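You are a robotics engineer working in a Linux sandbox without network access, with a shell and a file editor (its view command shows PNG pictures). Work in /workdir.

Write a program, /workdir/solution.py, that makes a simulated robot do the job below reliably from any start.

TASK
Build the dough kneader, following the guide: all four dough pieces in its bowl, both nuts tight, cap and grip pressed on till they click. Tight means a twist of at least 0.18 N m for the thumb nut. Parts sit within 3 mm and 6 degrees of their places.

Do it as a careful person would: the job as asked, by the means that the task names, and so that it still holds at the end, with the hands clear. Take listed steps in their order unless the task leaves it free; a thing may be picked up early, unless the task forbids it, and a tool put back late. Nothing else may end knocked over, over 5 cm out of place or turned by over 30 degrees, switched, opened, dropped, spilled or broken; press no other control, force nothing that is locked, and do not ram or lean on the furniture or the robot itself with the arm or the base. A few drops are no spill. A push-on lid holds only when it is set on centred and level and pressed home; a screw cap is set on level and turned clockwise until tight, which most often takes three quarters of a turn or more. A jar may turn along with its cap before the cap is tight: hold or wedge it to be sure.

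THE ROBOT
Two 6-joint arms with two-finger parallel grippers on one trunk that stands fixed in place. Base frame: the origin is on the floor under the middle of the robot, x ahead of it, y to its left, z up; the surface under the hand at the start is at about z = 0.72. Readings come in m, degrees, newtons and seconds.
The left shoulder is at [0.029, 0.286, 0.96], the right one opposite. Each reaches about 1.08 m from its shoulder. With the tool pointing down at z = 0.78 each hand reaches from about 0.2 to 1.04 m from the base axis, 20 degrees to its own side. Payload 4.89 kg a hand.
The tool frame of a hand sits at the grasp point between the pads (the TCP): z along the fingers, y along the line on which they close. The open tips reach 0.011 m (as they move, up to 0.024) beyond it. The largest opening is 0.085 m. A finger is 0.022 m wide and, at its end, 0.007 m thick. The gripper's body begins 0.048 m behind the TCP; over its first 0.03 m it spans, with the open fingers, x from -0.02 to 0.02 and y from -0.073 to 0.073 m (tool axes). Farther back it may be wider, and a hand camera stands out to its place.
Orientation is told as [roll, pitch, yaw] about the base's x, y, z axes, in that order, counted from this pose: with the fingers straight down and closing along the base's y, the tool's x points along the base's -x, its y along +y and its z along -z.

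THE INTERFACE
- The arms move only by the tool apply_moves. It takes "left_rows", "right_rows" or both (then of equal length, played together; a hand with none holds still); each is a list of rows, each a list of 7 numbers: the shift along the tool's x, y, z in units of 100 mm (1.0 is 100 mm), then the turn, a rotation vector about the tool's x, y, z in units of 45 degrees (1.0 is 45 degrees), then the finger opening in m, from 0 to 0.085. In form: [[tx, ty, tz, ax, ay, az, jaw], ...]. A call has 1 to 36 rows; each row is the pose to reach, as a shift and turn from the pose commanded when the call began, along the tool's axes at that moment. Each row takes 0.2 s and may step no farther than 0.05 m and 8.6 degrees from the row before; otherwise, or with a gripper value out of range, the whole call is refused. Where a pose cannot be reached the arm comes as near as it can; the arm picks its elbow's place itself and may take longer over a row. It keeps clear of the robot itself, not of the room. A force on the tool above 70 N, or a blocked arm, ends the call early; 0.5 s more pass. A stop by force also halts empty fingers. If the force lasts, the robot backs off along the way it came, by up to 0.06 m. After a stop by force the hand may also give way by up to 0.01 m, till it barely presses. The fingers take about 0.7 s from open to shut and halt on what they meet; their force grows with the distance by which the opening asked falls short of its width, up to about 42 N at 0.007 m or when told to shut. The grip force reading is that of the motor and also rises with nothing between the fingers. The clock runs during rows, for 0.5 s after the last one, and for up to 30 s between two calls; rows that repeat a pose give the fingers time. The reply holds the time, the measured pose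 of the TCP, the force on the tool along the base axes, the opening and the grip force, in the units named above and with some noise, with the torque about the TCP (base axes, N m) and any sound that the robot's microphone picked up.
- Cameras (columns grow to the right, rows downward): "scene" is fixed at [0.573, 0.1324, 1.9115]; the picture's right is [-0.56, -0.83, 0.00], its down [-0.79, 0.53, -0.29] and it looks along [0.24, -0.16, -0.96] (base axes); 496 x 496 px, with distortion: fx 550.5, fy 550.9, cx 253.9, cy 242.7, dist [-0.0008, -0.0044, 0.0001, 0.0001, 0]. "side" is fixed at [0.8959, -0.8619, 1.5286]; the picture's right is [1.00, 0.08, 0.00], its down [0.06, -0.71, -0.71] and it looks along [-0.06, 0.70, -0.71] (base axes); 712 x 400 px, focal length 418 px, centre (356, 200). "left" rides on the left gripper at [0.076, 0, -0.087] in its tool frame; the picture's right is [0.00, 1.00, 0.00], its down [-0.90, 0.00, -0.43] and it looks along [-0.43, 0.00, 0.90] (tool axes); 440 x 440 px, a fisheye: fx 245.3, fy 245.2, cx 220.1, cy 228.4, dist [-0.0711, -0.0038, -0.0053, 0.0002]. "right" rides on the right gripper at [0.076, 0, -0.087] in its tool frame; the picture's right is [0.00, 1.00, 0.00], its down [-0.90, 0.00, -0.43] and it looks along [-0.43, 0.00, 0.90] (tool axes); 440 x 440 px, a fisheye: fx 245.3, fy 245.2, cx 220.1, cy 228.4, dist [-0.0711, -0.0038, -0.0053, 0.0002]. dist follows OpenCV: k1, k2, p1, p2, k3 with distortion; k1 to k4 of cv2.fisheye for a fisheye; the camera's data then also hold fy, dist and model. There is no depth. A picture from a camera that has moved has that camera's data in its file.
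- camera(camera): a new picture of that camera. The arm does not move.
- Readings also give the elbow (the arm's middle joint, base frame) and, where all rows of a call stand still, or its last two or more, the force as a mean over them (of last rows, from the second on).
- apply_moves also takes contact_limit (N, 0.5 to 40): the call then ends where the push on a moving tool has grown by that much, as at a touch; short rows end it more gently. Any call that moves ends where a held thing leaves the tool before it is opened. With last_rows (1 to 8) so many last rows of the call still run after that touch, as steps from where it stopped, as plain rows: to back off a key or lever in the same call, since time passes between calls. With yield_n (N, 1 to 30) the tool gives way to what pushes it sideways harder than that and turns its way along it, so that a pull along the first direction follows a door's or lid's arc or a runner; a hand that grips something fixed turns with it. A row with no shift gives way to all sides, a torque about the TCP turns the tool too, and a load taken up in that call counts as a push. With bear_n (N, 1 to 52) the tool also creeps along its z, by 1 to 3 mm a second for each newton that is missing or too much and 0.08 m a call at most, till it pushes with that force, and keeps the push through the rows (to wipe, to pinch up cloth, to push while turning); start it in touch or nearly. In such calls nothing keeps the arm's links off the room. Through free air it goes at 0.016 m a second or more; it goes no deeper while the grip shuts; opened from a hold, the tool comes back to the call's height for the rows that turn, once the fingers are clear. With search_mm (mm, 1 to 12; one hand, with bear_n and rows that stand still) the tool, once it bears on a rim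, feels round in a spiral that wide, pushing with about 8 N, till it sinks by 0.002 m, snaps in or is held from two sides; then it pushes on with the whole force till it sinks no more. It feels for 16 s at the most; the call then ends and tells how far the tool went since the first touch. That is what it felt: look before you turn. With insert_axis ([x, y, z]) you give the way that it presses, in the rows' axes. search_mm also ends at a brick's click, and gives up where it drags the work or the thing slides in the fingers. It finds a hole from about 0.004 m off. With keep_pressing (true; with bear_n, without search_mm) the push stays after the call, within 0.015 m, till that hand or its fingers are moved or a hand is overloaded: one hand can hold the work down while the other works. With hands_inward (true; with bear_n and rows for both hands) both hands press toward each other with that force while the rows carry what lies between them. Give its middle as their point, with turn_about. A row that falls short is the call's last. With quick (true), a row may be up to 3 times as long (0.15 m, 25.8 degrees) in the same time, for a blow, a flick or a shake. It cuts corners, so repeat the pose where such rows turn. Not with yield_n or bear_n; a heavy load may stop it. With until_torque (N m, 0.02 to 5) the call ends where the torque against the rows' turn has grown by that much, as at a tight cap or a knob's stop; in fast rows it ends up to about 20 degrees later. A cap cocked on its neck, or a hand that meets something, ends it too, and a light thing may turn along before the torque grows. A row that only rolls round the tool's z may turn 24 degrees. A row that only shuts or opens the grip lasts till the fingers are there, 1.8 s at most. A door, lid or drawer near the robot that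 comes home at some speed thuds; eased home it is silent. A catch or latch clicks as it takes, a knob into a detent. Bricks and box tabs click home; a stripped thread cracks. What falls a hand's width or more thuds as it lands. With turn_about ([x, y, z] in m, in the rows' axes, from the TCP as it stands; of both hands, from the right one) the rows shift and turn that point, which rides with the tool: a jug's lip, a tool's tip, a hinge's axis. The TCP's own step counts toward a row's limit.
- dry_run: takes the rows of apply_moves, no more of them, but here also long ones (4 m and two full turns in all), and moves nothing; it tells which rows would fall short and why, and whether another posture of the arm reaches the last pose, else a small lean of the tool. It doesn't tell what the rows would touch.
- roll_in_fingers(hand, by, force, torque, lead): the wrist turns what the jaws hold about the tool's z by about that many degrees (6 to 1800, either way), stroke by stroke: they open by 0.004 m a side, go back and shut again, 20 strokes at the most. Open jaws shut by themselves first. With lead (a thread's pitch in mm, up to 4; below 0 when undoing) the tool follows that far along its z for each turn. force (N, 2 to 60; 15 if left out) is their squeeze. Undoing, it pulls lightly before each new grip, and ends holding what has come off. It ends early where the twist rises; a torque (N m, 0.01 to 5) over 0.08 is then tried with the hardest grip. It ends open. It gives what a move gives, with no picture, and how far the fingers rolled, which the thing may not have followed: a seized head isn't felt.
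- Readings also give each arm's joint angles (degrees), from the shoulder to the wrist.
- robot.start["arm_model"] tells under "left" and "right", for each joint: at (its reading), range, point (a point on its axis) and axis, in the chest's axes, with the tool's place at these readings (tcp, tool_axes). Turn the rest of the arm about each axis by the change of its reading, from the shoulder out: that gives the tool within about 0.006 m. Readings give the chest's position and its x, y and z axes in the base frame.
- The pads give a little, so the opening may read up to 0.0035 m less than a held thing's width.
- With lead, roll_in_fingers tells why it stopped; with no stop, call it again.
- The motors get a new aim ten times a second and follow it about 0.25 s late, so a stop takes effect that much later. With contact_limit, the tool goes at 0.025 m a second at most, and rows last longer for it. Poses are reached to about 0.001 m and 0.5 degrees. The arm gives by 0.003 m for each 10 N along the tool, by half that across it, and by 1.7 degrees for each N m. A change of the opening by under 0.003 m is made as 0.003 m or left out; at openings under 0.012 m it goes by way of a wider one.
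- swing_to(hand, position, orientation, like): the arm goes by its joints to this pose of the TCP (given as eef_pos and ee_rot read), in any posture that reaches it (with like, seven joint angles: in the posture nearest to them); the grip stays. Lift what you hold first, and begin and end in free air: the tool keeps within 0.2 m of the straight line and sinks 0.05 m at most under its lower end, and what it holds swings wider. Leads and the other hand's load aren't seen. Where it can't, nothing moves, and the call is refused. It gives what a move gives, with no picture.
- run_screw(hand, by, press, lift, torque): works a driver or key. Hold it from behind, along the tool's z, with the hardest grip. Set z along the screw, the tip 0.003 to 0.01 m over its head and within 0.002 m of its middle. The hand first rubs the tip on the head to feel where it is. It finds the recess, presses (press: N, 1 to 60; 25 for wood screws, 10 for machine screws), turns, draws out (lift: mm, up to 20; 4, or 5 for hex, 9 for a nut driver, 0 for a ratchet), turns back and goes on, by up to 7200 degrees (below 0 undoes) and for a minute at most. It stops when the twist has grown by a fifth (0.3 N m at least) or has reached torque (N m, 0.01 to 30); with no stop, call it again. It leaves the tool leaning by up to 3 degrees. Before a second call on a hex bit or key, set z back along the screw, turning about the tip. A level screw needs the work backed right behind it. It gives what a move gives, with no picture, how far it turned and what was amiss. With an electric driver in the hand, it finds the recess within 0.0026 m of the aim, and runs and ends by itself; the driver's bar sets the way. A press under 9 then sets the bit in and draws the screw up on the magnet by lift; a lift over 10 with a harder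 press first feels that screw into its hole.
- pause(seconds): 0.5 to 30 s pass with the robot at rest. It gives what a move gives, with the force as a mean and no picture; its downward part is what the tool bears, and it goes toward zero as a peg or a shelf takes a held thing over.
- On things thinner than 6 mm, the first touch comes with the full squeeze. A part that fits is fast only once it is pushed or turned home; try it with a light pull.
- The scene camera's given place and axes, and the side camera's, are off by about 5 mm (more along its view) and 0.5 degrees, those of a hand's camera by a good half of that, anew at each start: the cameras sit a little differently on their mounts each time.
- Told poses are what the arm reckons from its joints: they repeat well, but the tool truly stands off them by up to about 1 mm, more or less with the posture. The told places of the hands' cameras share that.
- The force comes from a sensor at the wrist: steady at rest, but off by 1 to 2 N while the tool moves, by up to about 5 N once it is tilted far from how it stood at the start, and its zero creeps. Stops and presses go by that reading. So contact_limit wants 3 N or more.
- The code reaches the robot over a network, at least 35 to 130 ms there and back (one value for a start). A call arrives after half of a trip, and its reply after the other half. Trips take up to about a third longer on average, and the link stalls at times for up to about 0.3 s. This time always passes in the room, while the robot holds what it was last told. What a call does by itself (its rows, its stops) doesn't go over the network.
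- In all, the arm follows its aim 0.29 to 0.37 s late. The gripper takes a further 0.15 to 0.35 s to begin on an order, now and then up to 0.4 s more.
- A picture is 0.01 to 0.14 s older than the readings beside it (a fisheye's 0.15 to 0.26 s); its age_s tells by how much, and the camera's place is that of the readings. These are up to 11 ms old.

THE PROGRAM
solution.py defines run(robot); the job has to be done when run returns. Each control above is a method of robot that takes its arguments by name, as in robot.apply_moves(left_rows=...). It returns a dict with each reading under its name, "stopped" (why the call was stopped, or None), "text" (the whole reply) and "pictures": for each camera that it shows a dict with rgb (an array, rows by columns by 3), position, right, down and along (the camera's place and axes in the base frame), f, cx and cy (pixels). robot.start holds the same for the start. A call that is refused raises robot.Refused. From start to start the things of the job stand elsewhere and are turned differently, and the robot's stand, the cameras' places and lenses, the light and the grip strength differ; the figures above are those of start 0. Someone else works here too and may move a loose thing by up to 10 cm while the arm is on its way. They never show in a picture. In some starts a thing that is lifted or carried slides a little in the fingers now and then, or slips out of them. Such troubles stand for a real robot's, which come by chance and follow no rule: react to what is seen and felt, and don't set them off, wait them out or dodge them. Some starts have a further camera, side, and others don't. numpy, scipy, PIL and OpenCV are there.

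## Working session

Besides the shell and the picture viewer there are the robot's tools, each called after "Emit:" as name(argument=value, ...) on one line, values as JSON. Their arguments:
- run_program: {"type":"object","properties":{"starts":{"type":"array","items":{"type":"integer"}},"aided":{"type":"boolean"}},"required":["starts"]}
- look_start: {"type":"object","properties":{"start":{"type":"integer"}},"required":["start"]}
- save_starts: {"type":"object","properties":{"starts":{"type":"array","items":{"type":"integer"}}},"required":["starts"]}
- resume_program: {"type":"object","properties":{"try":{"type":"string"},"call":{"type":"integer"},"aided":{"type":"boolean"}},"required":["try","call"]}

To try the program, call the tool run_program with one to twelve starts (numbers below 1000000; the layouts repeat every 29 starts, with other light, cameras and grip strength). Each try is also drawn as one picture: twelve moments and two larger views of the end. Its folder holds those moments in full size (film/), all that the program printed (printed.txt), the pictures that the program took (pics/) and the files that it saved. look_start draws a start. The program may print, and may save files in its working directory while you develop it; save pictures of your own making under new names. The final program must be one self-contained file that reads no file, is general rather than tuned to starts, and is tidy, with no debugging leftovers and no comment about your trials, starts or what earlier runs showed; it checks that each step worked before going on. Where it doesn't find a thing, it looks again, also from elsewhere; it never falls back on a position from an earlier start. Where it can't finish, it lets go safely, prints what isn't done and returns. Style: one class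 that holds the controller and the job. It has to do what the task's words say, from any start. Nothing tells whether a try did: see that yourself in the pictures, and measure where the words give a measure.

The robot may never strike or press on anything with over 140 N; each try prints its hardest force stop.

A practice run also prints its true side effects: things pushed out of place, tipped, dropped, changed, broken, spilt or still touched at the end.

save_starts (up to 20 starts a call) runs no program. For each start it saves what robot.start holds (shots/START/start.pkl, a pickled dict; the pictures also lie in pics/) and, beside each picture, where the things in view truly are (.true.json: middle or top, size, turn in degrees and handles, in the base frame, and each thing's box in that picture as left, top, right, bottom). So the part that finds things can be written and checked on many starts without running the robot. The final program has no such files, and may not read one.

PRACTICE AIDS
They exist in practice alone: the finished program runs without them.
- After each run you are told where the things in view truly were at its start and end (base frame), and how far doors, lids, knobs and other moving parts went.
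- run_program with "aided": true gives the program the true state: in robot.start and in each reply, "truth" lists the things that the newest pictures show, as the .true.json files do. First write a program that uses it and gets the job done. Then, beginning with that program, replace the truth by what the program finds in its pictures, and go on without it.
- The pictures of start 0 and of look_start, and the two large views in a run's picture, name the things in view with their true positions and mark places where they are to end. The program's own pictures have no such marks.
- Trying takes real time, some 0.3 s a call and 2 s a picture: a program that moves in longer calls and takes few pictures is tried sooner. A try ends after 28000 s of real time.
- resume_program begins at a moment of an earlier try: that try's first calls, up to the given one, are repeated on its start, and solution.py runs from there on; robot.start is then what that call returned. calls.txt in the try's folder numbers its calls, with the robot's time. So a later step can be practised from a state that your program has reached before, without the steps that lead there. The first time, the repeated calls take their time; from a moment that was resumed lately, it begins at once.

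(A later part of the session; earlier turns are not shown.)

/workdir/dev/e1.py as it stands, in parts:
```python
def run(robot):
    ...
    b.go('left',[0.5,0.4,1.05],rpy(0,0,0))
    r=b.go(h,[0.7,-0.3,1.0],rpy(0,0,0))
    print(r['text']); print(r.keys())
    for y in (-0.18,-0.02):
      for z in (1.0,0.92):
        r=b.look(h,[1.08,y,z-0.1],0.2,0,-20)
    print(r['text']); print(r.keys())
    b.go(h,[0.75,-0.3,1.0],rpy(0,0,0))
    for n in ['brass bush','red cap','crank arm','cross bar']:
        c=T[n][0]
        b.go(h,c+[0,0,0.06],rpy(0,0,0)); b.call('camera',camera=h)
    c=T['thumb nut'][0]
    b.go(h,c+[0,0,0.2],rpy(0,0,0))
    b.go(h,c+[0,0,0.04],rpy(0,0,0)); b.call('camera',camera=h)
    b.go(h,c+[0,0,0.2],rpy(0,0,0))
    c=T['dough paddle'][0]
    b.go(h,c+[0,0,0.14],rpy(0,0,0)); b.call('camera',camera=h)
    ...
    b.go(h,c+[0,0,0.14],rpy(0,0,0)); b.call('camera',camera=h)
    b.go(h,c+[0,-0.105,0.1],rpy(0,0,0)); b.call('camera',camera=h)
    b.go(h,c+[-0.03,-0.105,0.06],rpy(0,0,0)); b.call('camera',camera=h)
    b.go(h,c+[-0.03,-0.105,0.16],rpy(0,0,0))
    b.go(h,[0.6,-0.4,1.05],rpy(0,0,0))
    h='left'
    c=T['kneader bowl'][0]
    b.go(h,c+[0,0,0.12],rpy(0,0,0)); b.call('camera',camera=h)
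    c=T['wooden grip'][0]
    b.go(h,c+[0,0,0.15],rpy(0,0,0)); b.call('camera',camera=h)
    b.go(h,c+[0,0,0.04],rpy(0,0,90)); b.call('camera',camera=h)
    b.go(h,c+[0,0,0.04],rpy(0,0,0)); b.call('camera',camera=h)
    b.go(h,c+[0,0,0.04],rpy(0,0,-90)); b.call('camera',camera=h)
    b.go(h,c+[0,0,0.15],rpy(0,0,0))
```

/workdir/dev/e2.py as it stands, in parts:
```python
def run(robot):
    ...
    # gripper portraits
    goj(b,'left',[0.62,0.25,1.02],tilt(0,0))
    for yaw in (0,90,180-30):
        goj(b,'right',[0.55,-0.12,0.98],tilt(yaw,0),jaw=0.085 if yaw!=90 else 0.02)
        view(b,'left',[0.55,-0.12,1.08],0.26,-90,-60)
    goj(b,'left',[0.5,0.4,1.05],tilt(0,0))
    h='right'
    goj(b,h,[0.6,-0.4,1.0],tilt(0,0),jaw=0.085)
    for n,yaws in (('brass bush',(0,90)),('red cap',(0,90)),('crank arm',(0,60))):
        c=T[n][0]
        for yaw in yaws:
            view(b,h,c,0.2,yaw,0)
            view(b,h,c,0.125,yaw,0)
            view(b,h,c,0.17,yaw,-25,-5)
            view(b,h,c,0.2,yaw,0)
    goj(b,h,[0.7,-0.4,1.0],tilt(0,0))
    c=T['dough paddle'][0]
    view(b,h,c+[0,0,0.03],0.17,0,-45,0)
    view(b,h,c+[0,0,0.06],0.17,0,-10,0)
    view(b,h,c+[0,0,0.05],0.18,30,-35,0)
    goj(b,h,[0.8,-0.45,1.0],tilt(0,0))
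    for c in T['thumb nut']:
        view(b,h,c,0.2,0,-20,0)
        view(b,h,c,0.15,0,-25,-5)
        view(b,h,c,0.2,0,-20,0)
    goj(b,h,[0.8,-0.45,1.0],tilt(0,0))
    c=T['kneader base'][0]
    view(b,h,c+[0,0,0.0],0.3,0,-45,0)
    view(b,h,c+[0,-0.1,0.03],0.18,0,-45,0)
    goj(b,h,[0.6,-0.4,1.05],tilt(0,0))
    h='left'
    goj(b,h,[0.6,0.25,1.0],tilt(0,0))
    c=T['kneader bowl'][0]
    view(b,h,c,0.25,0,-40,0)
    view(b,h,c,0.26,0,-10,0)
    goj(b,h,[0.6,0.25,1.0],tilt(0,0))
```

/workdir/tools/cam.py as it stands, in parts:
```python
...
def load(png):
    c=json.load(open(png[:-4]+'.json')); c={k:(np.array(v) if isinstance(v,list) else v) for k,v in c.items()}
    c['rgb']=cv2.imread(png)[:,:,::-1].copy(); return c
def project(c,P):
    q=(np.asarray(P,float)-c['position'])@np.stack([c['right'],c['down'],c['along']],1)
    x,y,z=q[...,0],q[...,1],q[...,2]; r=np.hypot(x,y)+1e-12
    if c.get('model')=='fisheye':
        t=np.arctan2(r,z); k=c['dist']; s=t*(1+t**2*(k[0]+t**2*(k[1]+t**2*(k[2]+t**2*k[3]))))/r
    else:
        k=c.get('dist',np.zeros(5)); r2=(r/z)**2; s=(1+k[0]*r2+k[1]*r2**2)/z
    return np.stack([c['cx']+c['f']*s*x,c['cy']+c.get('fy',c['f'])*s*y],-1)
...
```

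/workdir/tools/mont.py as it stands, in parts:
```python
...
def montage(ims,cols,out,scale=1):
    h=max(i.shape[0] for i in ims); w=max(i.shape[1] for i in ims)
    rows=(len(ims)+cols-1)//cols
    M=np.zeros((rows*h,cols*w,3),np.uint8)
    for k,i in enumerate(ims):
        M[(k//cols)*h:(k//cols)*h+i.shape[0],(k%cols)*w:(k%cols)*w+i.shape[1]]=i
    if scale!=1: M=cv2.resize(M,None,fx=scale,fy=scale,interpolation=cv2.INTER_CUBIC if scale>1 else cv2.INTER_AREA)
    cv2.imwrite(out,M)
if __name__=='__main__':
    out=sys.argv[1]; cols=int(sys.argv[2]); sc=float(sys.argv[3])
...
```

View /workdir/v/a.png

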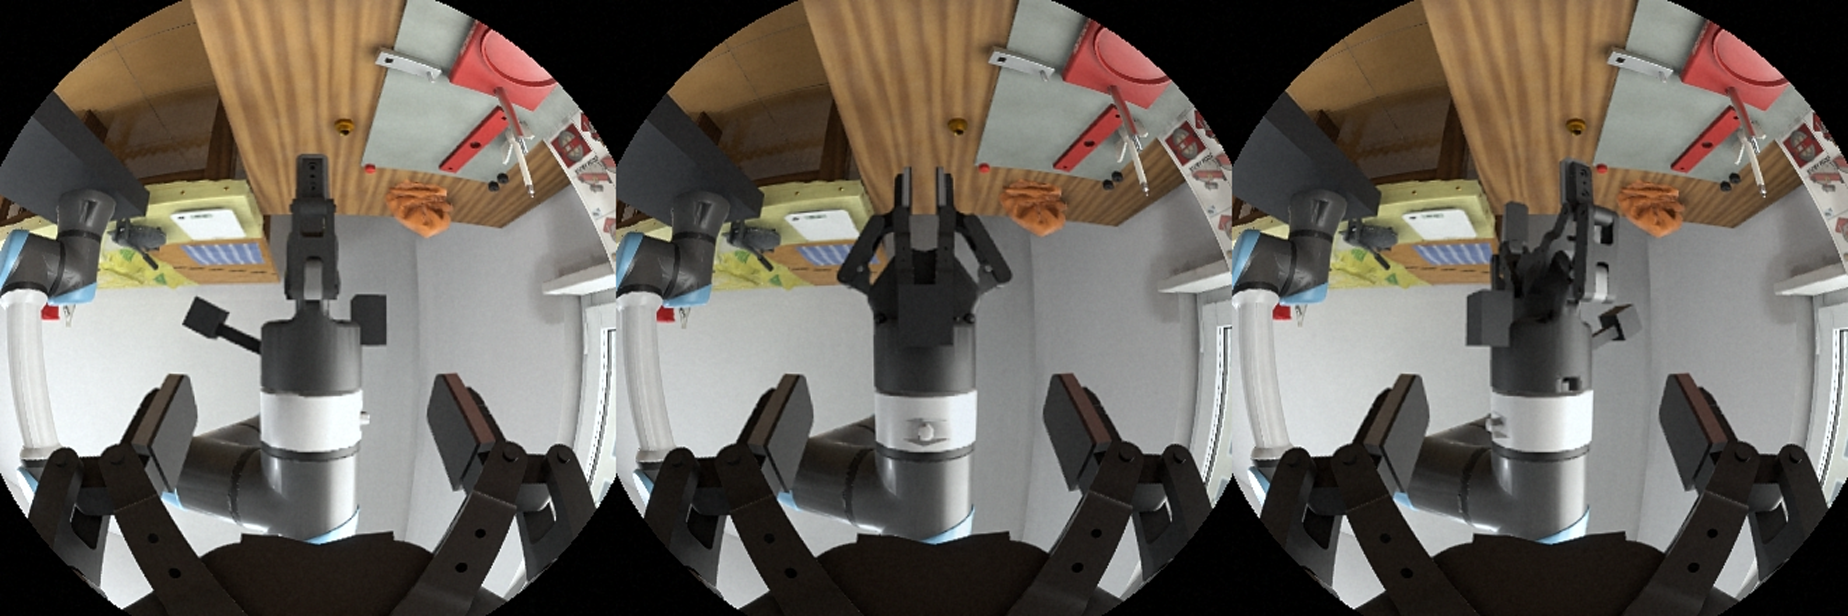

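View /workdir/v/b.png

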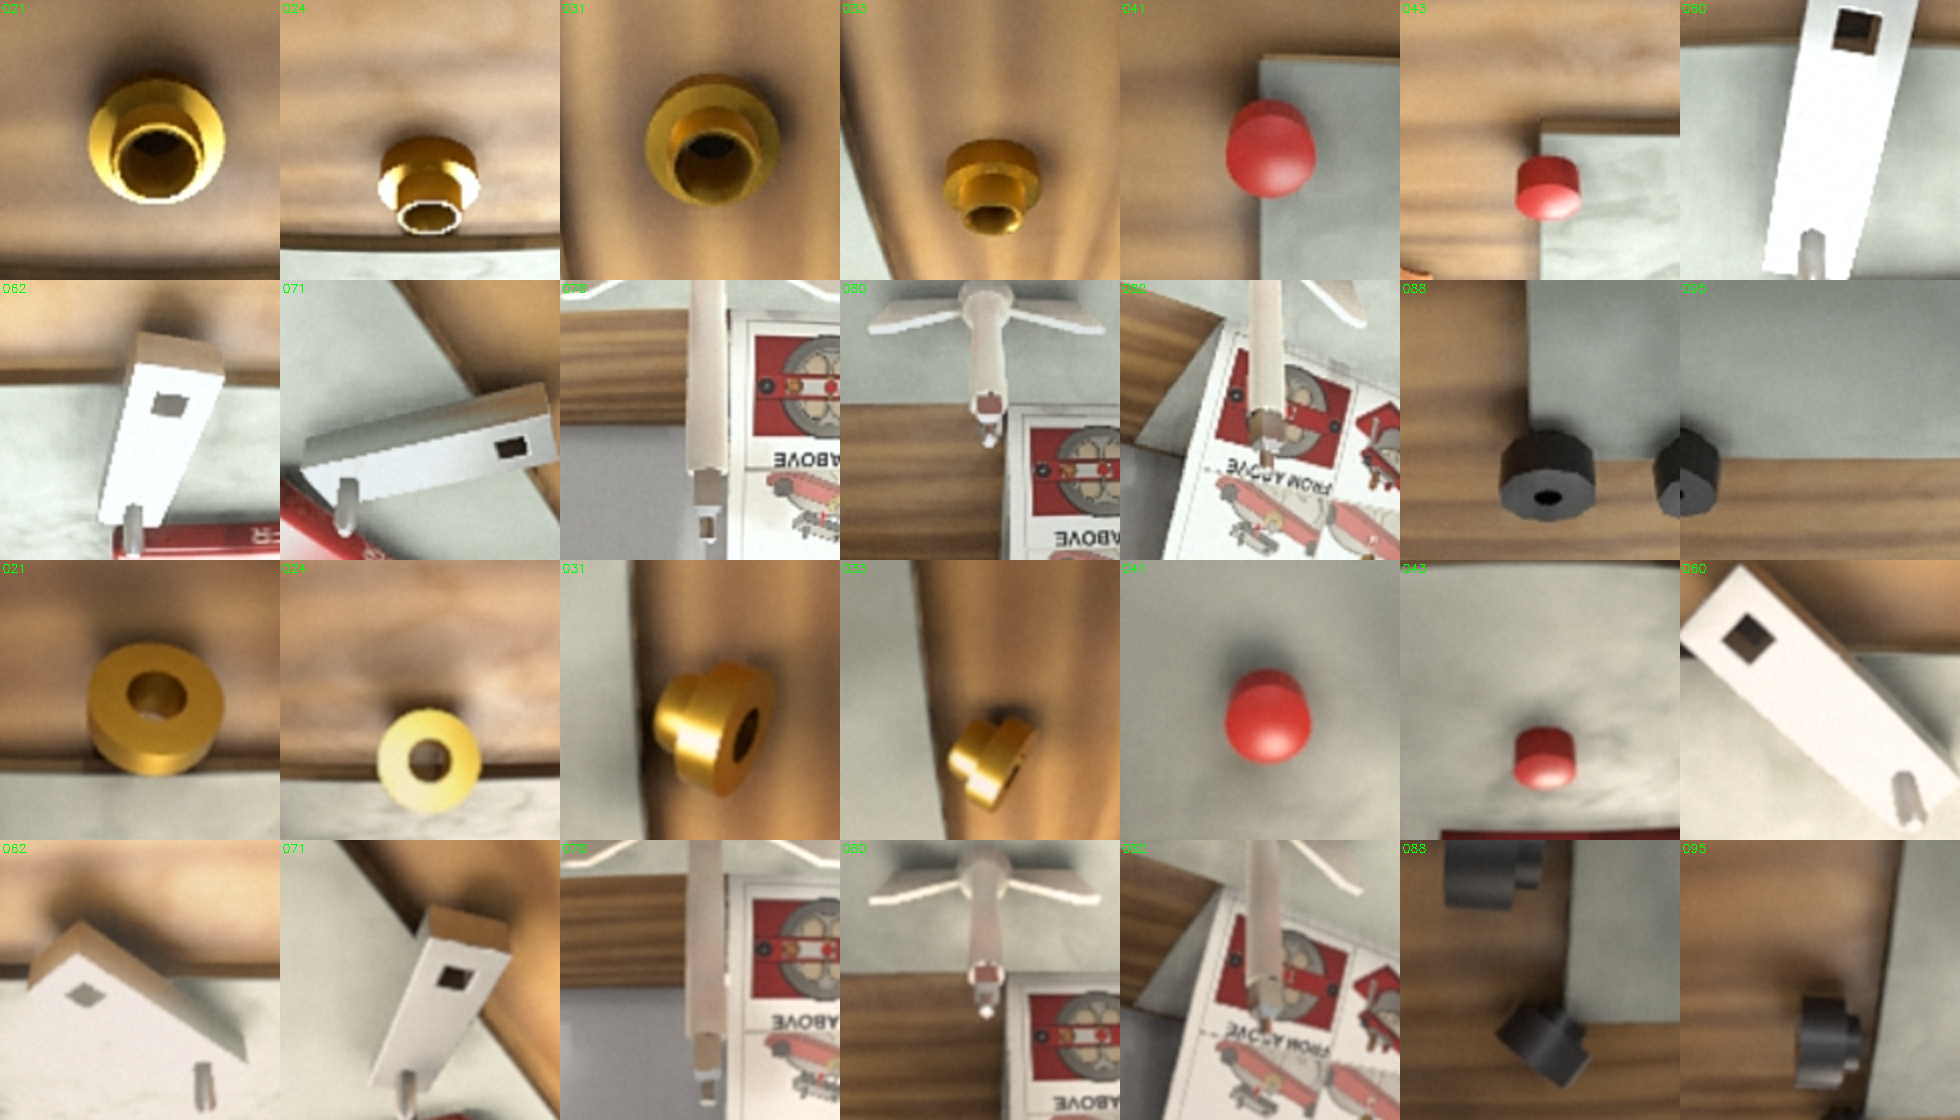

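```bash
cd /workdir; cat > dev/vis0.py <<'E'
import numpy as np, cv2, json, glob
from scipy.spatial.transform import Rotation as Rot
from scipy.optimize import least_squares
def rv(v): return Rot.from_rotvec(v).as_matrix()
def cyl(z0,z1,r0,r1=None,x=0,y=0,hole=False): return dict(k='cyl',o=np.array([x,y,0.])/1e3,R=np.eye(3),z=np.array([z0,z1])/1e3,r=np.array([r0,r0 if r1 is None else r1])/1e3,hole=hole)
def box(z0,z1,hx,hy,x=0,y=0,hole=False,lean=0,zc=0): return dict(k='box',o=np.array([x,y,zc])/1e3,R=rv([np.radians(lean),0,0]),z=np.array([z0,z1])/1e3,r=np.array([hx,hy])/1e3,hole=hole)
def inside(S,P,e=0):
    s=np.zeros(P.shape[:-1],bool)
    for p in S:
        q=(P-p['o'])@p['R']; g=e if p['hole'] else -e
        m=(q[...,2]>p['z'][0]-g)&(q[...,2]<p['z'][1]+g)
        if p['k']=='cyl': m&=np.hypot(q[...,0],q[...,1])<np.interp(q[...,2],p['z'],p['r'])+g
        else: m&=(abs(q[...,0])<p['r'][0]+g)&(abs(q[...,1])<p['r'][1]+g)
        s=s&~m if p['hole'] else s|m
    return s
def edges(S,eye,S0=None,step=0.002):
    P,T=[],[]
    for p,p0 in zip(S,S0 or S):
        A,B=[],[]
        if p['k']=='cyl':
            for z,r,r0 in zip(p['z'],p['r'],p0['r']):
                a=np.linspace(0,2*np.pi,int(np.clip(6.28*r0/step,16,120)),endpoint=False)
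                A.append(np.stack([r*np.cos(a),r*np.sin(a),0*a+z],1)); B.append(np.stack([-np.sin(a),np.cos(a),0*a],1))
            if not p['hole']:
                e=(eye-p['o'])@p['R']; sl=np.diff(p['r'])[0]/np.diff(p['z'])[0]
                c=np.clip((p['r'][0]+sl*(e[2]-p['z'][0]))/np.hypot(*e[:2]),-1,1)
                n=max(2,int(np.diff(p0['z'])[0]/step)); t=(np.arange(n)+.5)/n
                for sg in(1,-1):
                    a=np.arctan2(e[1],e[0])+sg*np.arccos(c); ends=np.stack([p['r']*np.cos(a),p['r']*np.sin(a),p['z']],1); d=ends[1]-ends[0]
                    A.append(ends[0]+t[:,None]*d); B.append(np.tile(d/np.linalg.norm(d),(n,1)))
        else:
            lo=np.r_[-p['r'],p['z'][0]]; hi=np.r_[p['r'],p['z'][1]]; ln=np.r_[2*p0['r'],np.diff(p0['z'])]
            for ax in range(3):
                n=int(np.clip(ln[ax]/step,3,50)); t=(np.arange(n)+.5)/n; i,j=[k for k in range(3) if k!=ax]
                for u in(lo[i],hi[i]):
                    for v in(lo[j],hi[j]):
                        q=np.zeros((n,3)); q[:,ax]=lo[ax]+t*(hi[ax]-lo[ax]); q[:,i]=u; q[:,j]=v; A.append(q); B.append(np.tile(np.eye(3)[ax],(n,1)))
        P.append(np.vstack(A)@p['R'].T+p['o']); T.append(np.vstack(B)@p['R'].T)
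    return np.vstack(P),np.vstack(T)
MARCH=np.array([.5,1,2,3.5,5,7,10,13,17,22,28,35,44,55,68,84,104,130])/1e3
def visible(S,P,eye):
    d=eye-P; d/=np.linalg.norm(d,axis=1)[:,None]
    return ~inside(S,P[:,None]+MARCH[:,None]*d[:,None],0.00005).any(1)
def mkview(png):
    c=json.load(open(png[:-4]+'.json')); v={k:(np.array(x) if isinstance(x,list) else x) for k,x in c.items()}
    v['rgb']=cv2.imread(png)[:,:,::-1].copy(); v['img']=cv2.GaussianBlur(v['rgb'].astype(np.float32),(0,0),0.6)
    v['R']=np.stack([v['right'],v['down'],v['along']],1); v['name']=png; v['hand']=png[:-4].split('_')[-1]
    m=np.zeros(v['rgb'].shape[:2],np.uint8); cv2.circle(m,(220,228),245,1,-1)
    for s in(1,-1): cv2.fillPoly(m,[np.array([[218+s*(a-218),b] for a,b in[(218,358),(146,362),(128,340),(146,290),(142,254),(112,254),(80,300),(30,305),(-10,400),(-10,440),(218,440)]])],0)
    v['ok']=m; return v
def proj(v,P,dc=None):
    q=(P-v['position'])@v['R']
    if dc is not None: q=(q-dc[:3])@rv(dc[3:])
    x,y,z=q[...,0],q[...,1],q[...,2]; r=np.hypot(x,y)+1e-12
    t=np.arctan2(r,z); k=v['dist']; s=t*(1+t**2*(k[0]+t**2*(k[1]+t**2*(k[2]+t**2*k[3]))))/r
    return np.stack([v['cx']+v['f']*s*x,v['cy']+v['fy']*s*y],-1)
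def measure(v,uv,n,sig):
    K=int(2.5*sig+2); t=np.arange(-K,K+.01,.5); tg=n[:,::-1]*[1,-1]
    pr=0
    for o in(-1,0,1):
        m=(uv[:,None]+t[:,None]*n[:,None]+o*tg[:,None]).astype(np.float32); pr=pr+cv2.remap(v['img'],m[...,0],m[...,1],cv2.INTER_LINEAR)/3
    g=np.linalg.norm(pr[:,2:]-pr[:,:-2],axis=2); t=t[1:-1]
    pk=(g[:,1:-1]>=g[:,:-2])&(g[:,1:-1]>g[:,2:]); s=g[:,1:-1]/(g[:,1:-1]+20)*np.exp(-t[1:-1]**2/2/sig**2)*pk
    i=s.argmax(1)+1; r=np.arange(len(i)); a,b,c=g[r,i-1],g[r,i],g[r,i+1]
    return t[i]+.25*np.clip((a-c)/(a-2*b+c-1e-6),-1,1), s.max(1)*(b>4)
E
cat > dev/dims.py <<'E'
import sys; sys.path[:0]=['dev','tools']
from vis0 import *; from mont import montage
D=dict(bh=16,bx=125,by=80,ro=70,ri=65,rh=8,px=105,pr=9,ps=108,sr=4,st=138,
 cl=122,cw=20,ct=12,hx=105,hr=4.6,mr=10.5,
 fr=16,sh=11,slr=10,bo=7.3,bo2=8.3,bt=21,
 kx0=-13,kx1=76,kw=13,kt=14,kq=5.3,kp=63,kpr=3,kph=36,
 cr=11,ch=13,
 nr=14,nc=8.5,nh=5,nt=18,no=3.5,
 wb=62,wt=84,wh=80,wf=3,wfr=60,
 hubr=15,hubh=22,shr=7,shh=112,sq=5,sqh=126,pinr=3,pinh=136,bl=60,blz=16,blh=14,blt=2,lean=30,
 gr0=11,gr1=13.5,gh1=34,gr2=8,gh=43,go=3.5)
def shapes(d):
    g=type('o',(),d)
    return {'kneader base':[box(0,g.bh,g.bx,g.by),cyl(g.bh,g.bh+g.rh,g.ro),cyl(g.bh,g.bh+g.rh,g.ri,hole=True)]+[c for s in(1,-1) for c in(cyl(g.bh,g.ps,g.pr,x=s*g.px),cyl(g.ps,g.st,g.sr,x=s*g.px))],
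     'cross bar':[box(0,g.ct,g.cl,g.cw),cyl(0,g.ct,g.mr,hole=True),cyl(0,g.ct,g.hr,x=g.hx,hole=True),cyl(0,g.ct,g.hr,x=-g.hx,hole=True)],
     'brass bush':[cyl(0,g.sh,g.slr),cyl(g.sh,g.bt,g.fr),cyl(0,g.bt,g.bo2,g.bo,hole=True)],
     'crank arm':[box(0,g.kt,(g.kx1-g.kx0)/2,g.kw,x=(g.kx1+g.kx0)/2-31.5),cyl(g.kt,g.kph,g.kpr,x=g.kp-31.5),box(0,g.kt,g.kq,g.kq,x=-31.5,hole=True)],
     'red cap':[cyl(0,g.ch,g.cr)],
     'thumb nut':[cyl(0,g.nh,g.nc),cyl(g.nh,g.nt,g.nr),cyl(0,g.nt,g.no,hole=True)],
     'kneader bowl':[cyl(0,g.wh,g.wb,g.wt),cyl(g.wf,g.wh,g.wfr,g.wt-2,hole=True)],
     'dough paddle':[cyl(0,g.hubh,g.hubr),cyl(g.hubh,g.shh,g.shr),box(g.shh,g.sqh,g.sq,g.sq),cyl(g.sqh,g.pinh,g.pinr)]+[box(-g.blh,g.blh,(g.bl-10)/2,g.blt,x=s*(g.bl+10)/2,lean=s*g.lean,zc=g.blz) for s in(1,-1)],
     'wooden grip':[cyl(0,g.gh1,g.gr0,g.gr1),cyl(g.gh1,g.gh,g.gr1,g.gr2),cyl(0,20,g.go,hole=True)]}
H={'kneader base':138,'cross bar':12,'brass bush':21,'crank arm':36,'red cap':15,'thumb nut':18,'kneader bowl':80,'dough paddle':136,'wooden grip':43}
def obj(name,c,yaw,tilt=0,az=0):
    R=rv([0,0,np.radians(az)])@rv([0,np.radians(tilt),0])@rv([0,0,np.radians(yaw-az)])
    return dict(name=name,p=np.array(c)-R[:,2]*H[name]/2e3,R=R)
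def solve(runs,D,free,sigs):
    for sig in sigs:
        S0=shapes(D); obs=[]
        for ri,r in enumerate(runs):
            for v in r['views']:
                for oi,o in enumerate(r['objs']):
                    dc=r['dc'][v['hand']]
                    if np.linalg.norm(v['position']-o['p'])>(0.4 if o['name'][0]=='k' else 0.27) or (o.get('until') and v['name']>o['until']): continue
                    eye=(v['position']+v['R']@dc[:3]-o['p'])@o['R']; S=S0[o['name']]; P,T=edges(S,eye)
                    W=P@o['R'].T+o['p']; uv=proj(v,W,dc); t=proj(v,W+T@o['R'].T*1e-4,dc)-uv; n=t[:,::-1]*[1,-1]/np.linalg.norm(t,axis=1)[:,None]
                    ij=np.clip(uv.round().astype(int),0,439); k=np.flatnonzero(visible(S,P,eye)&(v['ok'][ij[:,1],ij[:,0]]>0)&(uv>4).all(1)&(uv<435).all(1))
                    if len(k)<15: continue
                    off,w=measure(v,uv[k],n[k],sig); obs.append((ri,v,oi,eye,k,n[k],(uv[k]*n[k]).sum(1)+off,w,off))
        cols={}; n=len(free)
        for ri,r in enumerate(runs):
            for key in list(range(len(r['objs'])))+list(r['dc']): cols[ri,key]=n; n+=6
        Hm=np.zeros((n,n)); g=np.zeros(n); Sd=[shapes({**D,f:D[f]+.05}) for f in free]; tot=[]
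        dep={nm:[i for i in range(len(free)) if any(not(np.array_equal(a['z'],b['z']) and np.array_equal(a['r'],b['r']) and np.array_equal(a['o'],b['o']) and np.array_equal(a['R'],b['R'])) for a,b in zip(Sd[i][nm],S0[nm]))] for nm in S0}
        for ri,v,oi,eye,k,nn,y,w,off in obs:
            o=runs[ri]['objs'][oi]; dc=runs[ri]['dc'][v['hand']]; P=edges(S0[o['name']],eye)[0][k]
            f=lambda P,p,R,dc:(proj(v,P@R.T+p,dc)*nn).sum(1)
            f0=f(P,o['p'],o['R'],dc); J=[]; idx=[]
            for i in dep[o['name']]: J.append((f(edges(Sd[i][o['name']],eye,S0[o['name']])[0][k],o['p'],o['R'],dc)-f0)/.05); idx.append(i)
            for i in range(6):
                e=np.eye(6)[i]*1e-5
                J.append((f(P,o['p']+e[:3],rv(e[3:])@o['R'],dc)-f0)/1e-5); idx.append(cols[ri,oi]+i)
                J.append((f(P,o['p'],o['R'],dc+e)-f0)/1e-5); idx.append(cols[ri,v['hand']]+i)
            J=np.array(J).T; Hm[np.ix_(idx,idx)]+=J.T@(J*w[:,None]); g[idx]+=J.T@(w*off); tot.append((np.sum(w*off**2),w.sum(),len(w)))
        lam=np.r_[[.5]*len(free),np.tile([1e5]*3+[30]*3,(n-len(free))//6)]
        x=np.linalg.solve(Hm+np.diag(lam),g)*1.3
        for i,f in enumerate(free): D[f]+=x[i]
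        for (ri,key),c in cols.items():
            if key in runs[ri]['dc']: runs[ri]['dc'][key]+=x[c:c+6]
            else: o=runs[ri]['objs'][key]; o['p']=o['p']+x[c:c+3]; o['R']=rv(x[c+3:c+6])@o['R']
        t=np.sum(tot,0); print(sig,'rms',round((t[0]/t[1])**.5,3),'w',round(t[1]/t[2],3),flush=True)
def draw(v,r,D,box=None,sc=4):
    S0=shapes(D); im=cv2.resize(v['rgb'][:,:,::-1],None,fx=sc,fy=sc,interpolation=cv2.INTER_CUBIC); dc=r['dc'][v['hand']]
    for o in r['objs']:
        eye=(v['position']+v['R']@dc[:3]-o['p'])@o['R']; S=S0[o['name']]; P,T=edges(S,eye); P=P[visible(S,P,eye)]
        for u in proj(v,P@o['R'].T+o['p'],dc): 
            if abs(u).max()<1000: cv2.circle(im,tuple(int(a) for a in (u+.5)*sc),1,(0,255,0),-1)
    if box: im=im[box[1]*sc:box[3]*sc,box[0]*sc:box[2]*sc]
    return im
def mk(d,objs): return dict(views=[mkview(f) for f in sorted(glob.glob(d+'/pics/*.png'))[4:]],objs=objs,dc={'left':np.zeros(6),'right':np.zeros(6)})
if __name__=='__main__':
    import pickle
    runs=[mk('runs/004_start3',[obj('kneader base',[.822,-.1,.798],-90),obj('kneader bowl',[.882,.155,.769],-90),obj('dough paddle',[.917,-.325,.797],-90),obj('cross bar',[.79,-.457,.735],102),obj('brass bush',[.686,-.515,.739],0),obj('crank arm',[.687,-.227,.747],125),obj('thumb nut',[.984,-.401,.738],0),obj('red cap',[.604,-.583,.727],0),obj('wooden grip',[.806,.305,.741],0,86,-89)]),
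      mk('runs/005_start24',[obj('kneader base',[.822,-.05,.798],-90),obj('kneader bowl',[.876,.256,.769],-90),obj('dough paddle',[.917,-.275,.797],-90),obj('cross bar',[.855,-.332,.735],83),obj('brass bush',[.611,-.349,.7305],0,180),obj('crank arm',[.68,-.16,.747],-10),obj('thumb nut',[.98,-.485,.738],0),obj('red cap',[.678,-.487,.7365],0)]),
      mk('runs/005_start5',[obj('kneader base',[.815,-.122,.798],-176),obj('kneader bowl',[.882,.105,.769],-90),obj('dough paddle',[.917,-.375,.797],-90),obj('cross bar',[.822,-.44,.735],-90),obj('crank arm',[.669,-.293,.747],44),obj('thumb nut',[.918,-.606,.733],0,90,-97),obj('red cap',[.733,-.512,.7365],0)])]
    solve(runs,D,[],[4,4,3,3,2])
    free=[k for k in D if k not in('bx','by','cl','cw','ct','wh','wt')]
    solve(runs,D,free,[3,3,2,2,2,1.5,1.5,1,1,1,1])
    print({k:round(float(v),1) for k,v in D.items()})
    for r in runs:
        print({k:np.round(np.r_[v[:3]*1e3,np.degrees(v[3:])],2) for k,v in r['dc'].items()})
        for o in r['objs']: print(o['name'],np.round(o['p']*1e3,1),np.round(o['R'][:,2],3))
    pickle.dump((runs,D),open('/tmp/dims.pkl','wb'))
E
time python3 dev/dims.py
```

```text
4 rms 2.131 w 0.507
4 rms 1.643 w 0.561
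3 rms 1.238 w 0.554
3 rms 1.18 w 0.56
2 rms 0.959 w 0.519
3 rms 1.154 w 0.561
3 rms 1.025 w 0.579
2 rms 0.818 w 0.552
2 rms 0.791 w 0.556
2 rms 0.797 w 0.557
1.5 rms 0.701 w 0.528
1.5 rms 0.694 w 0.528
1 rms 0.565 w 0.474
1 rms 0.558 w 0.475
1 rms 0.555 w 0.476
1 rms 0.553 w 0.476
{'bh': 12.7, 'bx': 125.0, 'by': 80.0, 'ro': 69.7, 'ri': 69.7, 'rh': 8.1, 'px': 106.4, 'pr': 8.9, 'ps': 108.5, 'sr': 3.3, 'st': 132.5, 'cl': 122.0, 'cw': 20.0, 'ct': 12.0, 'hx': 106.0, 'hr': 4.6, 'mr': 11.7, 'fr': 17.0, 'sh': 11.1, 'slr': 8.7, 'bo': 7.4, 'bo2': 8.7, 'bt': 21.2, 'kx0': -14.9, 'kx1': 73.7, 'kw': 12.9, 'kt': 14.4, 'kq': 5.0, 'kp': 59.9, 'kpr': 3.5, 'kph': 34.2, 'cr': 10.9, 'ch': 11.7, 'nr': 13.8, 'nc': 8.9, 'nh': 4.9, 'nt': 18.3, 'no': 3.8, 'wb': 61.4, 'wt': 84.0, 'wh': 80.0, 'wf': 4.2, 'wfr': 59.2, 'hubr': 13.1, 'hubh': 22.2, 'shr': 7.1, 'shh': 116.3, 'sq': 4.3, 'sqh': 131.5, 'pinr': 2.2, 'pinh': 139.3, 'bl': 55.9, 'blz': 22.2, 'blh': 12.9, 'blt': 1.3, 'lean': 19.3, 'gr0': 11.2, 'gr1': 13.4, 'gh1': 36.5, 'gr2': 7.7, 'gh': 43.7, 'go': 5.4}
{'left': array([ 2.54, -0.36,  0.81, -0.65, -0.59, -0.24]), 'right': array([-0.55, -0.17, -0.5 , -0.26, -0.33,  0.06])}
kneader base [ 821.3 -103.2  732.6] [0.007 0.004 1.   ]
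kneader bowl [882.2 154.3 728.8] [-0.014  0.011  1.   ]
dough paddle [ 916.6 -329.7  723.9] [0.    0.011 1.   ]
cross bar [ 790.6 -461.4  728.4] [-0.003  0.006  1.   ]
brass bush [ 686.6 -519.6  726.9] [-0.005  0.002  1.   ]
crank arm [ 685.5 -229.1  729.2] [0.057 0.033 0.998]
thumb nut [ 983.3 -404.4  728.9] [-0.014  0.022  1.   ]
red cap [ 604.3 -587.7  718.3] [-0.014  0.005  1.   ]
wooden grip [804.8 326.2 738.3] [ 0.019 -0.996  0.09 ]
{'left': array([-0.13,  3.67,  7.05,  0.31,  0.22,  0.54]), 'right': array([-2.85,  3.06,  2.44, -0.09,  0.12, -0.11])}
kneader base [821.2 -48.6 735.1] [0.013 0.001 1.   ]
kneader bowl [877.1 257.6 729.9] [ 0.014 -0.006  1.   ]
dough paddle [ 917.  -273.8  725.8] [-0.    -0.003  1.   ]
cross bar [ 855.1 -330.8  729.6] [ 0.007 -0.002  1.   ]
brass bush [ 611.  -347.4  741.7] [-0.005  0.    -1.   ]
crank arm [ 682.5 -158.6  729.9] [-0.008 -0.001  1.   ]
thumb nut [ 980.3 -483.5  729.2] [-0.012  0.004  1.   ]
red cap [ 678.3 -485.8  729.4] [-0.     0.001  1.   ]
{'left': array([ 1.5 , -5.07,  7.62, -0.21,  0.66, -1.05]), 'right': array([-2.23, -0.7 , -1.62,  0.13,  0.3 ,  0.28])}
kneader base [ 812.6 -122.5  733.3] [0.008 0.004 1.   ]
kneader bowl [877.4 105.4 726.3] [-0.008  0.008  1.   ]
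dough paddle [ 913.9 -375.6  724.7] [0.01  0.001 1.   ]
cross bar [ 820.1 -440.1  727.4] [0.002 0.002 1.   ]
crank arm [ 668.6 -291.2  728.3] [ 0.005 -0.014  1.   ]
thumb nut [ 918.1 -597.2  731.5] [-0.118 -0.993 -0.005]
red cap [ 730.9 -512.2  728.1] [-0.    -0.004  1.   ]
real	0m27.383s
user	0m25.641s
sys	0m1.243s
```

```bash
cd /workdir; cat > dev/dimv.py <<'E'
import sys,pickle; sys.path[:0]=['dev','tools']
from dims import *
runs,D=pickle.load(open('/tmp/dims.pkl','rb'))
def get(ri,n): return [v for v in runs[ri]['views'] if f'/{n:03d}_' in v['name']][0],runs[ri]
a=[draw(*get(1,101),D,(100,150,340,310),4),draw(*get(1,103),D,(170,140,410,300),4),draw(*get(1,78),D,(100,90,340,300),4),draw(*get(0,31),D,(100,200,340,370),4)]
montage(a,2,'v/a.png')
E
python3 dev/dimv.py
```

```text
(no output)
```

View /workdir/v/a.png

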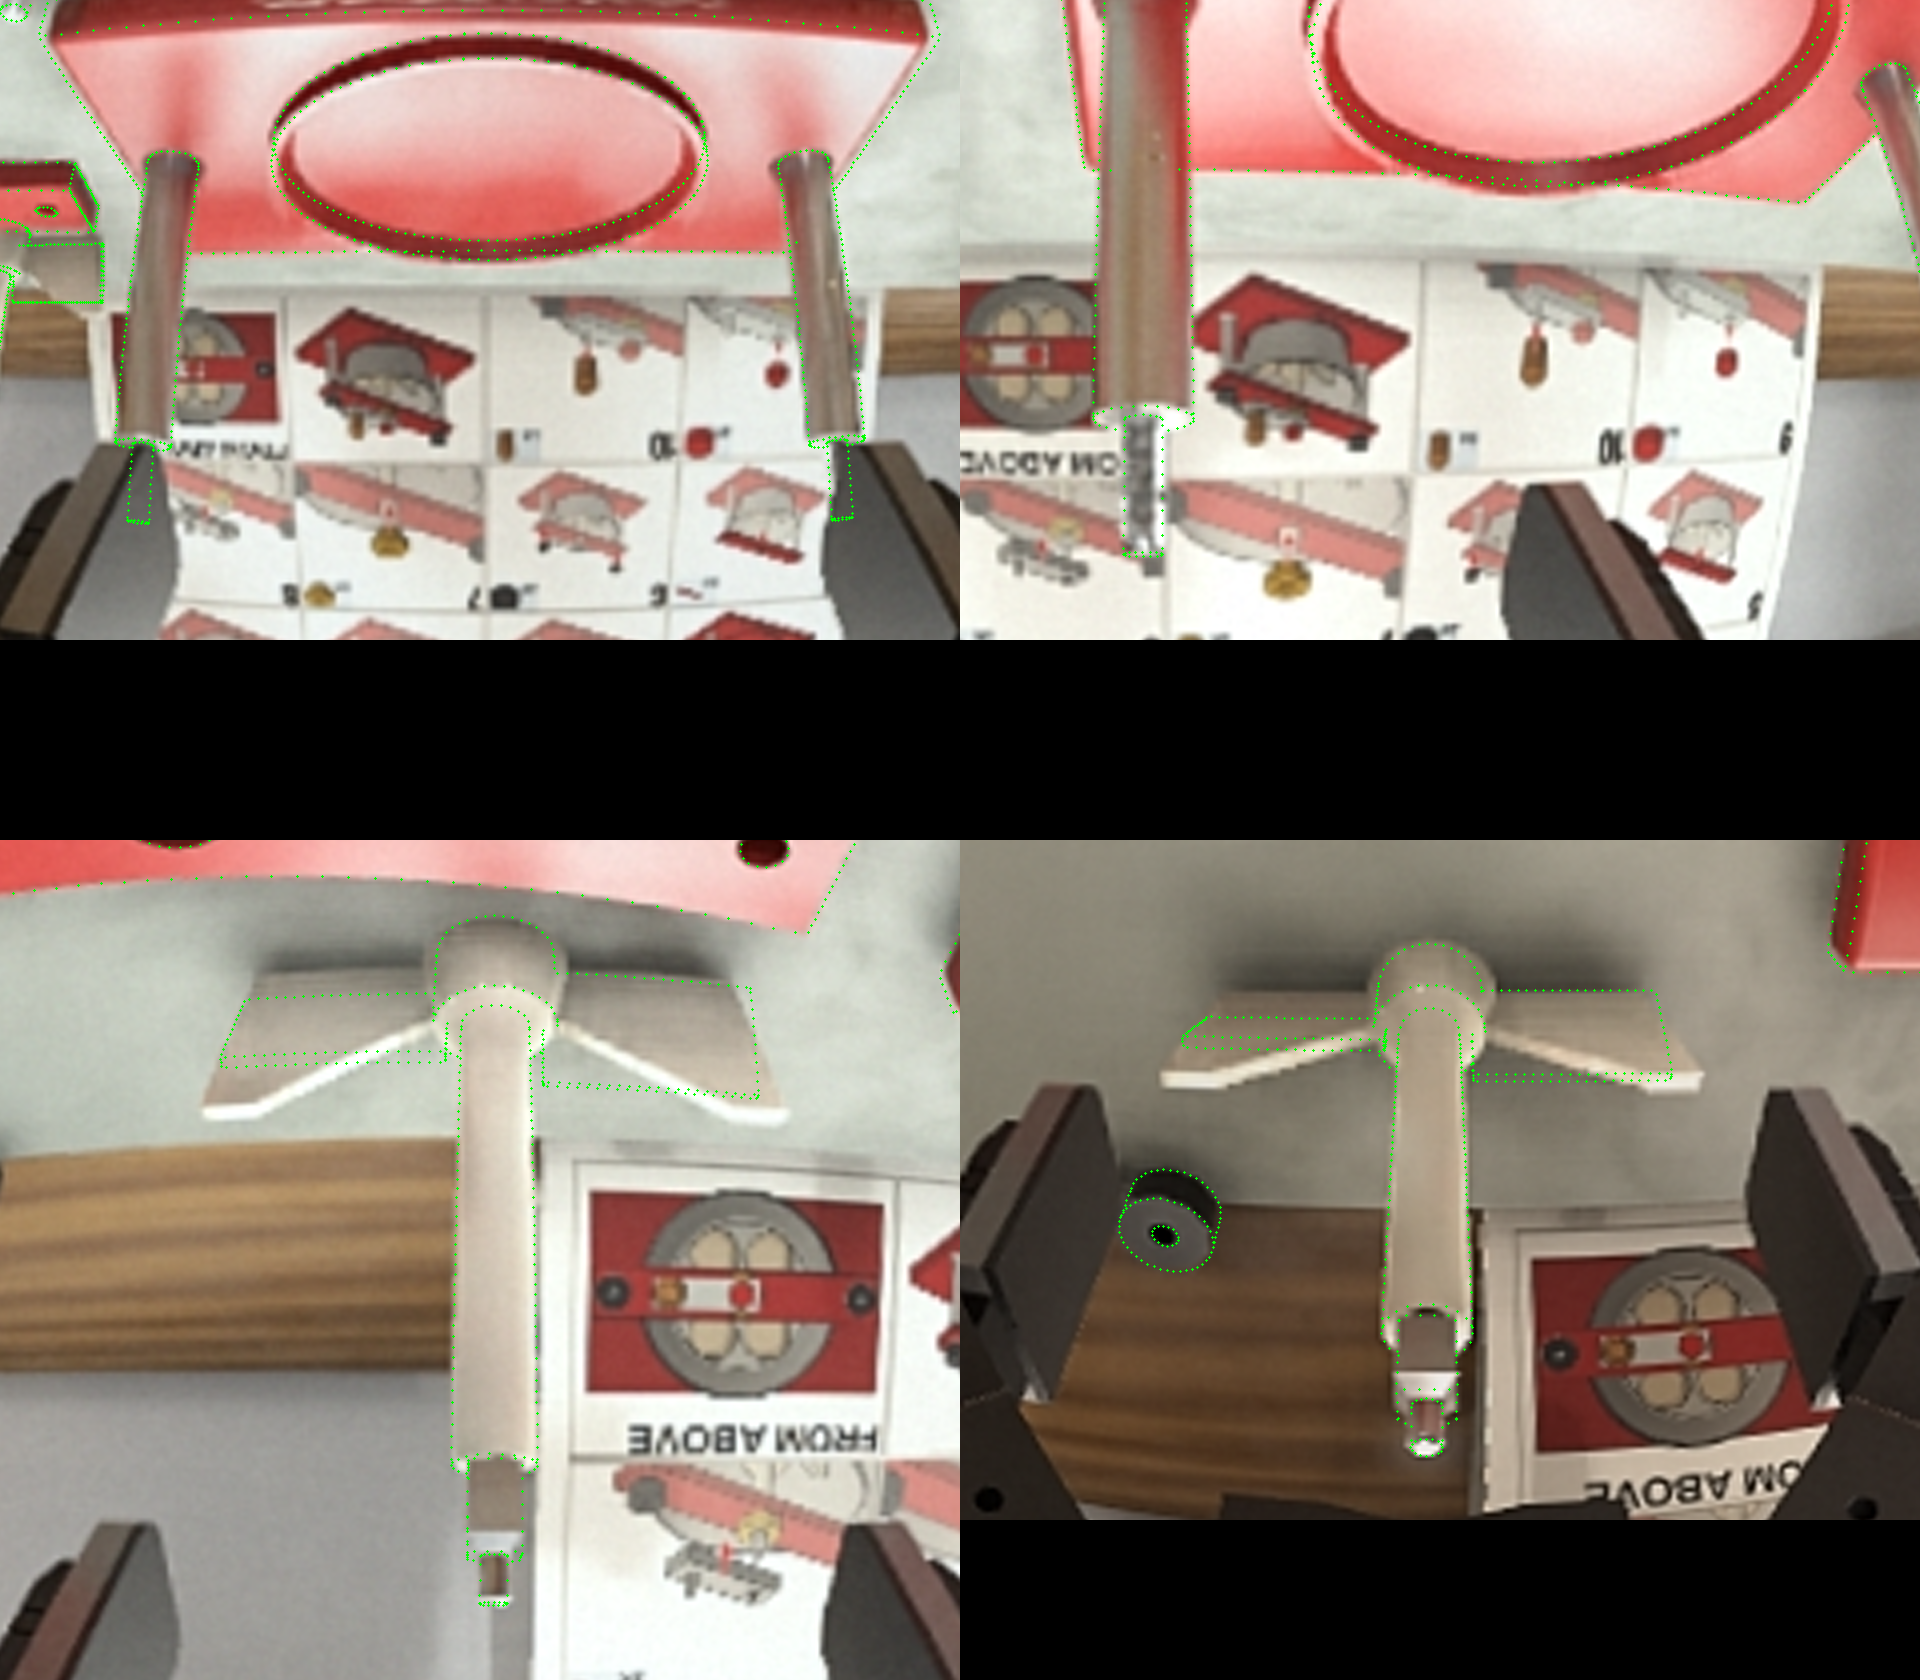

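```bash
cd /workdir; python3 - <<'E'
import re
s=open('dev/vis0.py').read()
a=s.index("def box("); b=s.index("def inside")
s=s[:a]+'''def prism(z0,z1,poly,hole=False,R=np.eye(3)): return dict(k='prism',o=np.zeros(3),R=R,z=np.array([z0,z1])/1e3,r=np.array(poly)/1e3,hole=hole)
def box(z0,z1,hx,hy,x=0,y=0,hole=False): return prism(z0,z1,[(x-hx,y-hy),(x+hx,y-hy),(x+hx,y+hy),(x-hx,y+hy)],hole)
'''+s[b:]
s=s.replace("else: m&=(abs(q[...,0])<p['r'][0]+g)&(abs(q[...,1])<p['r'][1]+g)","""else:
            d=np.roll(p['r'],-1,0)-p['r']; n=d[:,::-1]*[1,-1]/np.linalg.norm(d,axis=1)[:,None]; m&=(q[...,:2]@n.T<(n*p['r']).sum(1)+g).all(-1)""")
a=s.index("            lo=np.r_[-p['r']"); b=s.index("        P.append(np.vstack(A)")
s=s[:a]+'''            def segs(p):
                lo,hi=[np.c_[p['r'],np.full(len(p['r']),z)] for z in p['z']]
                return np.vstack([lo,hi,lo]),np.vstack([np.roll(lo,1,0),np.roll(hi,1,0),hi])
            for u,v,u0,v0 in zip(*segs(p),*segs(p0)):
                n=int(np.clip(np.linalg.norm(u0-v0)/step,2,50)); t=(np.arange(n)+.5)/n; A.append(u+t[:,None]*(v-u)); B.append(np.tile((v-u)/np.linalg.norm(v-u),(n,1)))
'''+s[b:]
open('dev/vis0.py','w').write(s)
s=open('dev/dims.py').read()
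s=s.replace("[box(-g.blh,g.blh,(g.bl-10)/2,g.blt,x=s*(g.bl+10)/2,lean=s*g.lean,zc=g.blz) for s in(1,-1)]","[prism(-g.blt,g.blt,[(12,g.b0),(g.b1,g.b0),(g.bl,g.b2),(g.b3,g.b2),(12,g.b4)],R=rv([0,0,a])@rv([np.pi/2,0,0])) for a in(0,np.pi)]")
s=s.replace("blz=16,blh=14,blt=2,lean=30","blt=2,b0=2,b1=53,b2=41,b3=49,b4=18").replace("hubr=15,hubh=22,shr=7,shh=112,sq=5,sqh=126,pinr=3","hubr=16,hubh=20,shr=7,shh=112,sq=4.4,sqh=127,pinr=2.3")
s=s.replace("bh=16,bx=125,by=80,ro=70,ri=65,rh=8,px=105,pr=9,ps=108,sr=4","bh=18,bx=125,by=80,ro=70,ri=66,rh=8,px=106,pr=9,ps=113,sr=3.5").replace("hx=105,hr=4.6,mr=10.5","hx=106,hr=4.6,mr=11.7").replace("fr=16,sh=11,slr=10,bo=7.3,bo2=8.3","fr=17,sh=11,slr=10.5,bo=7.4,bo2=8.6").replace("kx0=-13,kx1=76,kw=13,kt=14,kq=5.3,kp=63,kpr=3,kph=36","kx0=-13,kx1=76,kw=13,kt=14,kq=5,kp=62,kpr=3.5,kph=35").replace("ch=13","ch=12")
s=s.replace("        x=np.linalg.solve(Hm+np.diag(lam),g)*1.3","""        for (ri,key),c in cols.items():
            if key not in runs[ri]['dc']:
                o=runs[ri]['objs'][key]; o.setdefault('z0',o['p'][2])
                if abs(o['R'][2,2])>.99: Hm[c+3,c+3]+=1e12; Hm[c+4,c+4]+=1e12; Hm[c+2,c+2]+=3e8; g[c+2]+=3e8*(o['z0']-o['p'][2])
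        x=np.linalg.solve(Hm+np.diag(lam),g)*1.2""")
s=s.replace("obj('brass bush',[.686,-.515,.739]","obj('brass bush',[.686,-.515,.7395]").replace("[.604,-.583,.727]","[.604,-.583,.7275]").replace("[.918,-.606,.733],0,90,-97","[.918,-.606,.733],0,90,-97").replace("[3,3,2,2,2,1.5,1.5,1,1,1,1]","[2,2,1.5,1.5,1.5,1,1,1,1,1,1]")
s=s.replace("'wh','wt')]","'wh','wt','kx0')]")
open('dev/dims.py','w').write(s)
E
python3 dev/dims.py | tail -36; cat > dev/dimv.py <<'E'
import sys,pickle; sys.path[:0]=['dev','tools']
from dims import *
runs,D=pickle.load(open('/tmp/dims.pkl','rb'))
def get(ri,n): return [v for v in runs[ri]['views'] if f'/{n:03d}_' in v['name']][0],runs[ri]
a=[draw(*get(0,35),D,(100,100,340,260),3),draw(*get(1,78),D,(100,120,340,300),3),draw(*get(1,108),D,(100,120,340,300),3),draw(*get(0,45),D,(100,100,340,310),3),draw(*get(0,52),D,(160,210,280,300),6),draw(*get(1,62),D,(160,160,280,300),5)]
montage(a,3,'v/a.png')
E
python3 dev/dimv.py
```

```text
1.5 rms 0.739 w 0.522
1.5 rms 0.735 w 0.523
1 rms 0.601 w 0.462
1 rms 0.596 w 0.462
1 rms 0.593 w 0.462
1 rms 0.591 w 0.462
1 rms 0.588 w 0.462
1 rms 0.585 w 0.463
{'bh': 17.3, 'bx': 125.0, 'by': 80.0, 'ro': 69.5, 'ri': 69.4, 'rh': 8.3, 'px': 106.4, 'pr': 8.9, 'ps': 114.1, 'sr': 3.6, 'st': 137.7, 'cl': 122.0, 'cw': 20.0, 'ct': 12.0, 'hx': 106.0, 'hr': 4.6, 'mr': 11.7, 'fr': 17.0, 'sh': 11.1, 'slr': 10.9, 'bo': 7.3, 'bo2': 8.7, 'bt': 20.7, 'kx0': -13.0, 'kx1': 75.7, 'kw': 12.9, 'kt': 14.7, 'kq': 5.0, 'kp': 61.5, 'kpr': 3.4, 'kph': 35.0, 'cr': 10.9, 'ch': 11.5, 'nr': 13.9, 'nc': 8.9, 'nh': 4.9, 'nt': 18.1, 'no': 3.8, 'wb': 61.8, 'wt': 84.0, 'wh': 80.0, 'wf': 4.8, 'wfr': 59.5, 'hubr': 12.8, 'hubh': 18.2, 'shr': 7.1, 'shh': 112.6, 'sq': 4.4, 'sqh': 127.7, 'pinr': 2.1, 'pinh': 135.8, 'bl': 59.4, 'blt': 2.3, 'b0': 2.5, 'b1':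 52.6, 'b2': 39.7, 'b3': 47.6, 'b4': 17.2, 'gr0': 11.0, 'gr1': 13.4, 'gh1': 35.8, 'gr2': 7.7, 'gh': 43.2, 'go': 5.4}
{'left': array([ 1.41,  1.43, -0.21, -0.42, -0.18, -0.58]), 'right': array([-1.27,  1.51, -0.47, -0.46, -0.14,  0.07])}
kneader base [ 823.7 -103.1  728.9] [0. 0. 1.]
kneader bowl [883.6 155.2 729. ] [-0.  0.  1.]
dough paddle [ 918.6 -328.8  729. ] [-0.  0.  1.]
cross bar [ 793.  -461.5  729.1] [-0.  0.  1.]
brass bush [ 688.5 -519.6  728.9] [-0. -0.  1.]
crank arm [ 689.6 -230.4  729.1] [0. 0. 1.]
thumb nut [ 985.6 -404.3  729. ] [-0.  0.  1.]
red cap [ 606.1 -587.7  720. ] [-0.  0.  1.]
wooden grip [804.7 326.  741.1] [ 0.027 -0.996  0.08 ]
{'left': array([ 4.41, -0.68,  4.87, -0.35,  0.04,  0.17]), 'right': array([-2.77,  2.69,  2.87, -0.07,  0.08, -0.11])}
kneader base [822.3 -48.5 729.2] [0. 0. 1.]
kneader bowl [875.8 261.  729. ] [ 0. -0.  1.]
dough paddle [ 917.1 -274.1  729. ] [ 0. -0.  1.]
cross bar [ 855.3 -330.8  729. ] [-0. -0.  1.]
brass bush [ 610.9 -347.5  741. ] [-0. -0. -1.]
crank arm [ 680.6 -158.4  729. ] [-0. -0.  1.]
thumb nut [ 979.9 -483.5  729. ] [-0.  0.  1.]
red cap [ 678.2 -485.9  729. ] [-0. -0.  1.]
{'left': array([ 4.39, -0.77,  8.  , -0.44,  0.24, -0.06]), 'right': array([-2.06, -0.28, -2.26,  0.1 ,  0.3 ,  0.27])}
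kneader base [ 813.2 -121.9  729.1] [0. 0. 1.]
kneader bowl [881.2 106.7 729. ] [-0. -0.  1.]
dough paddle [ 914.3 -375.4  729. ] [0. 0. 1.]
cross bar [ 819.7 -440.   728.7] [-0.  0.  1.]
crank arm [ 667.3 -292.5  729. ] [-0. -0.  1.]
thumb nut [ 917.8 -597.1  732.5] [-0.118 -0.993 -0.004]
red cap [ 730.8 -512.   729. ] [ 0. -0.  1.]
```

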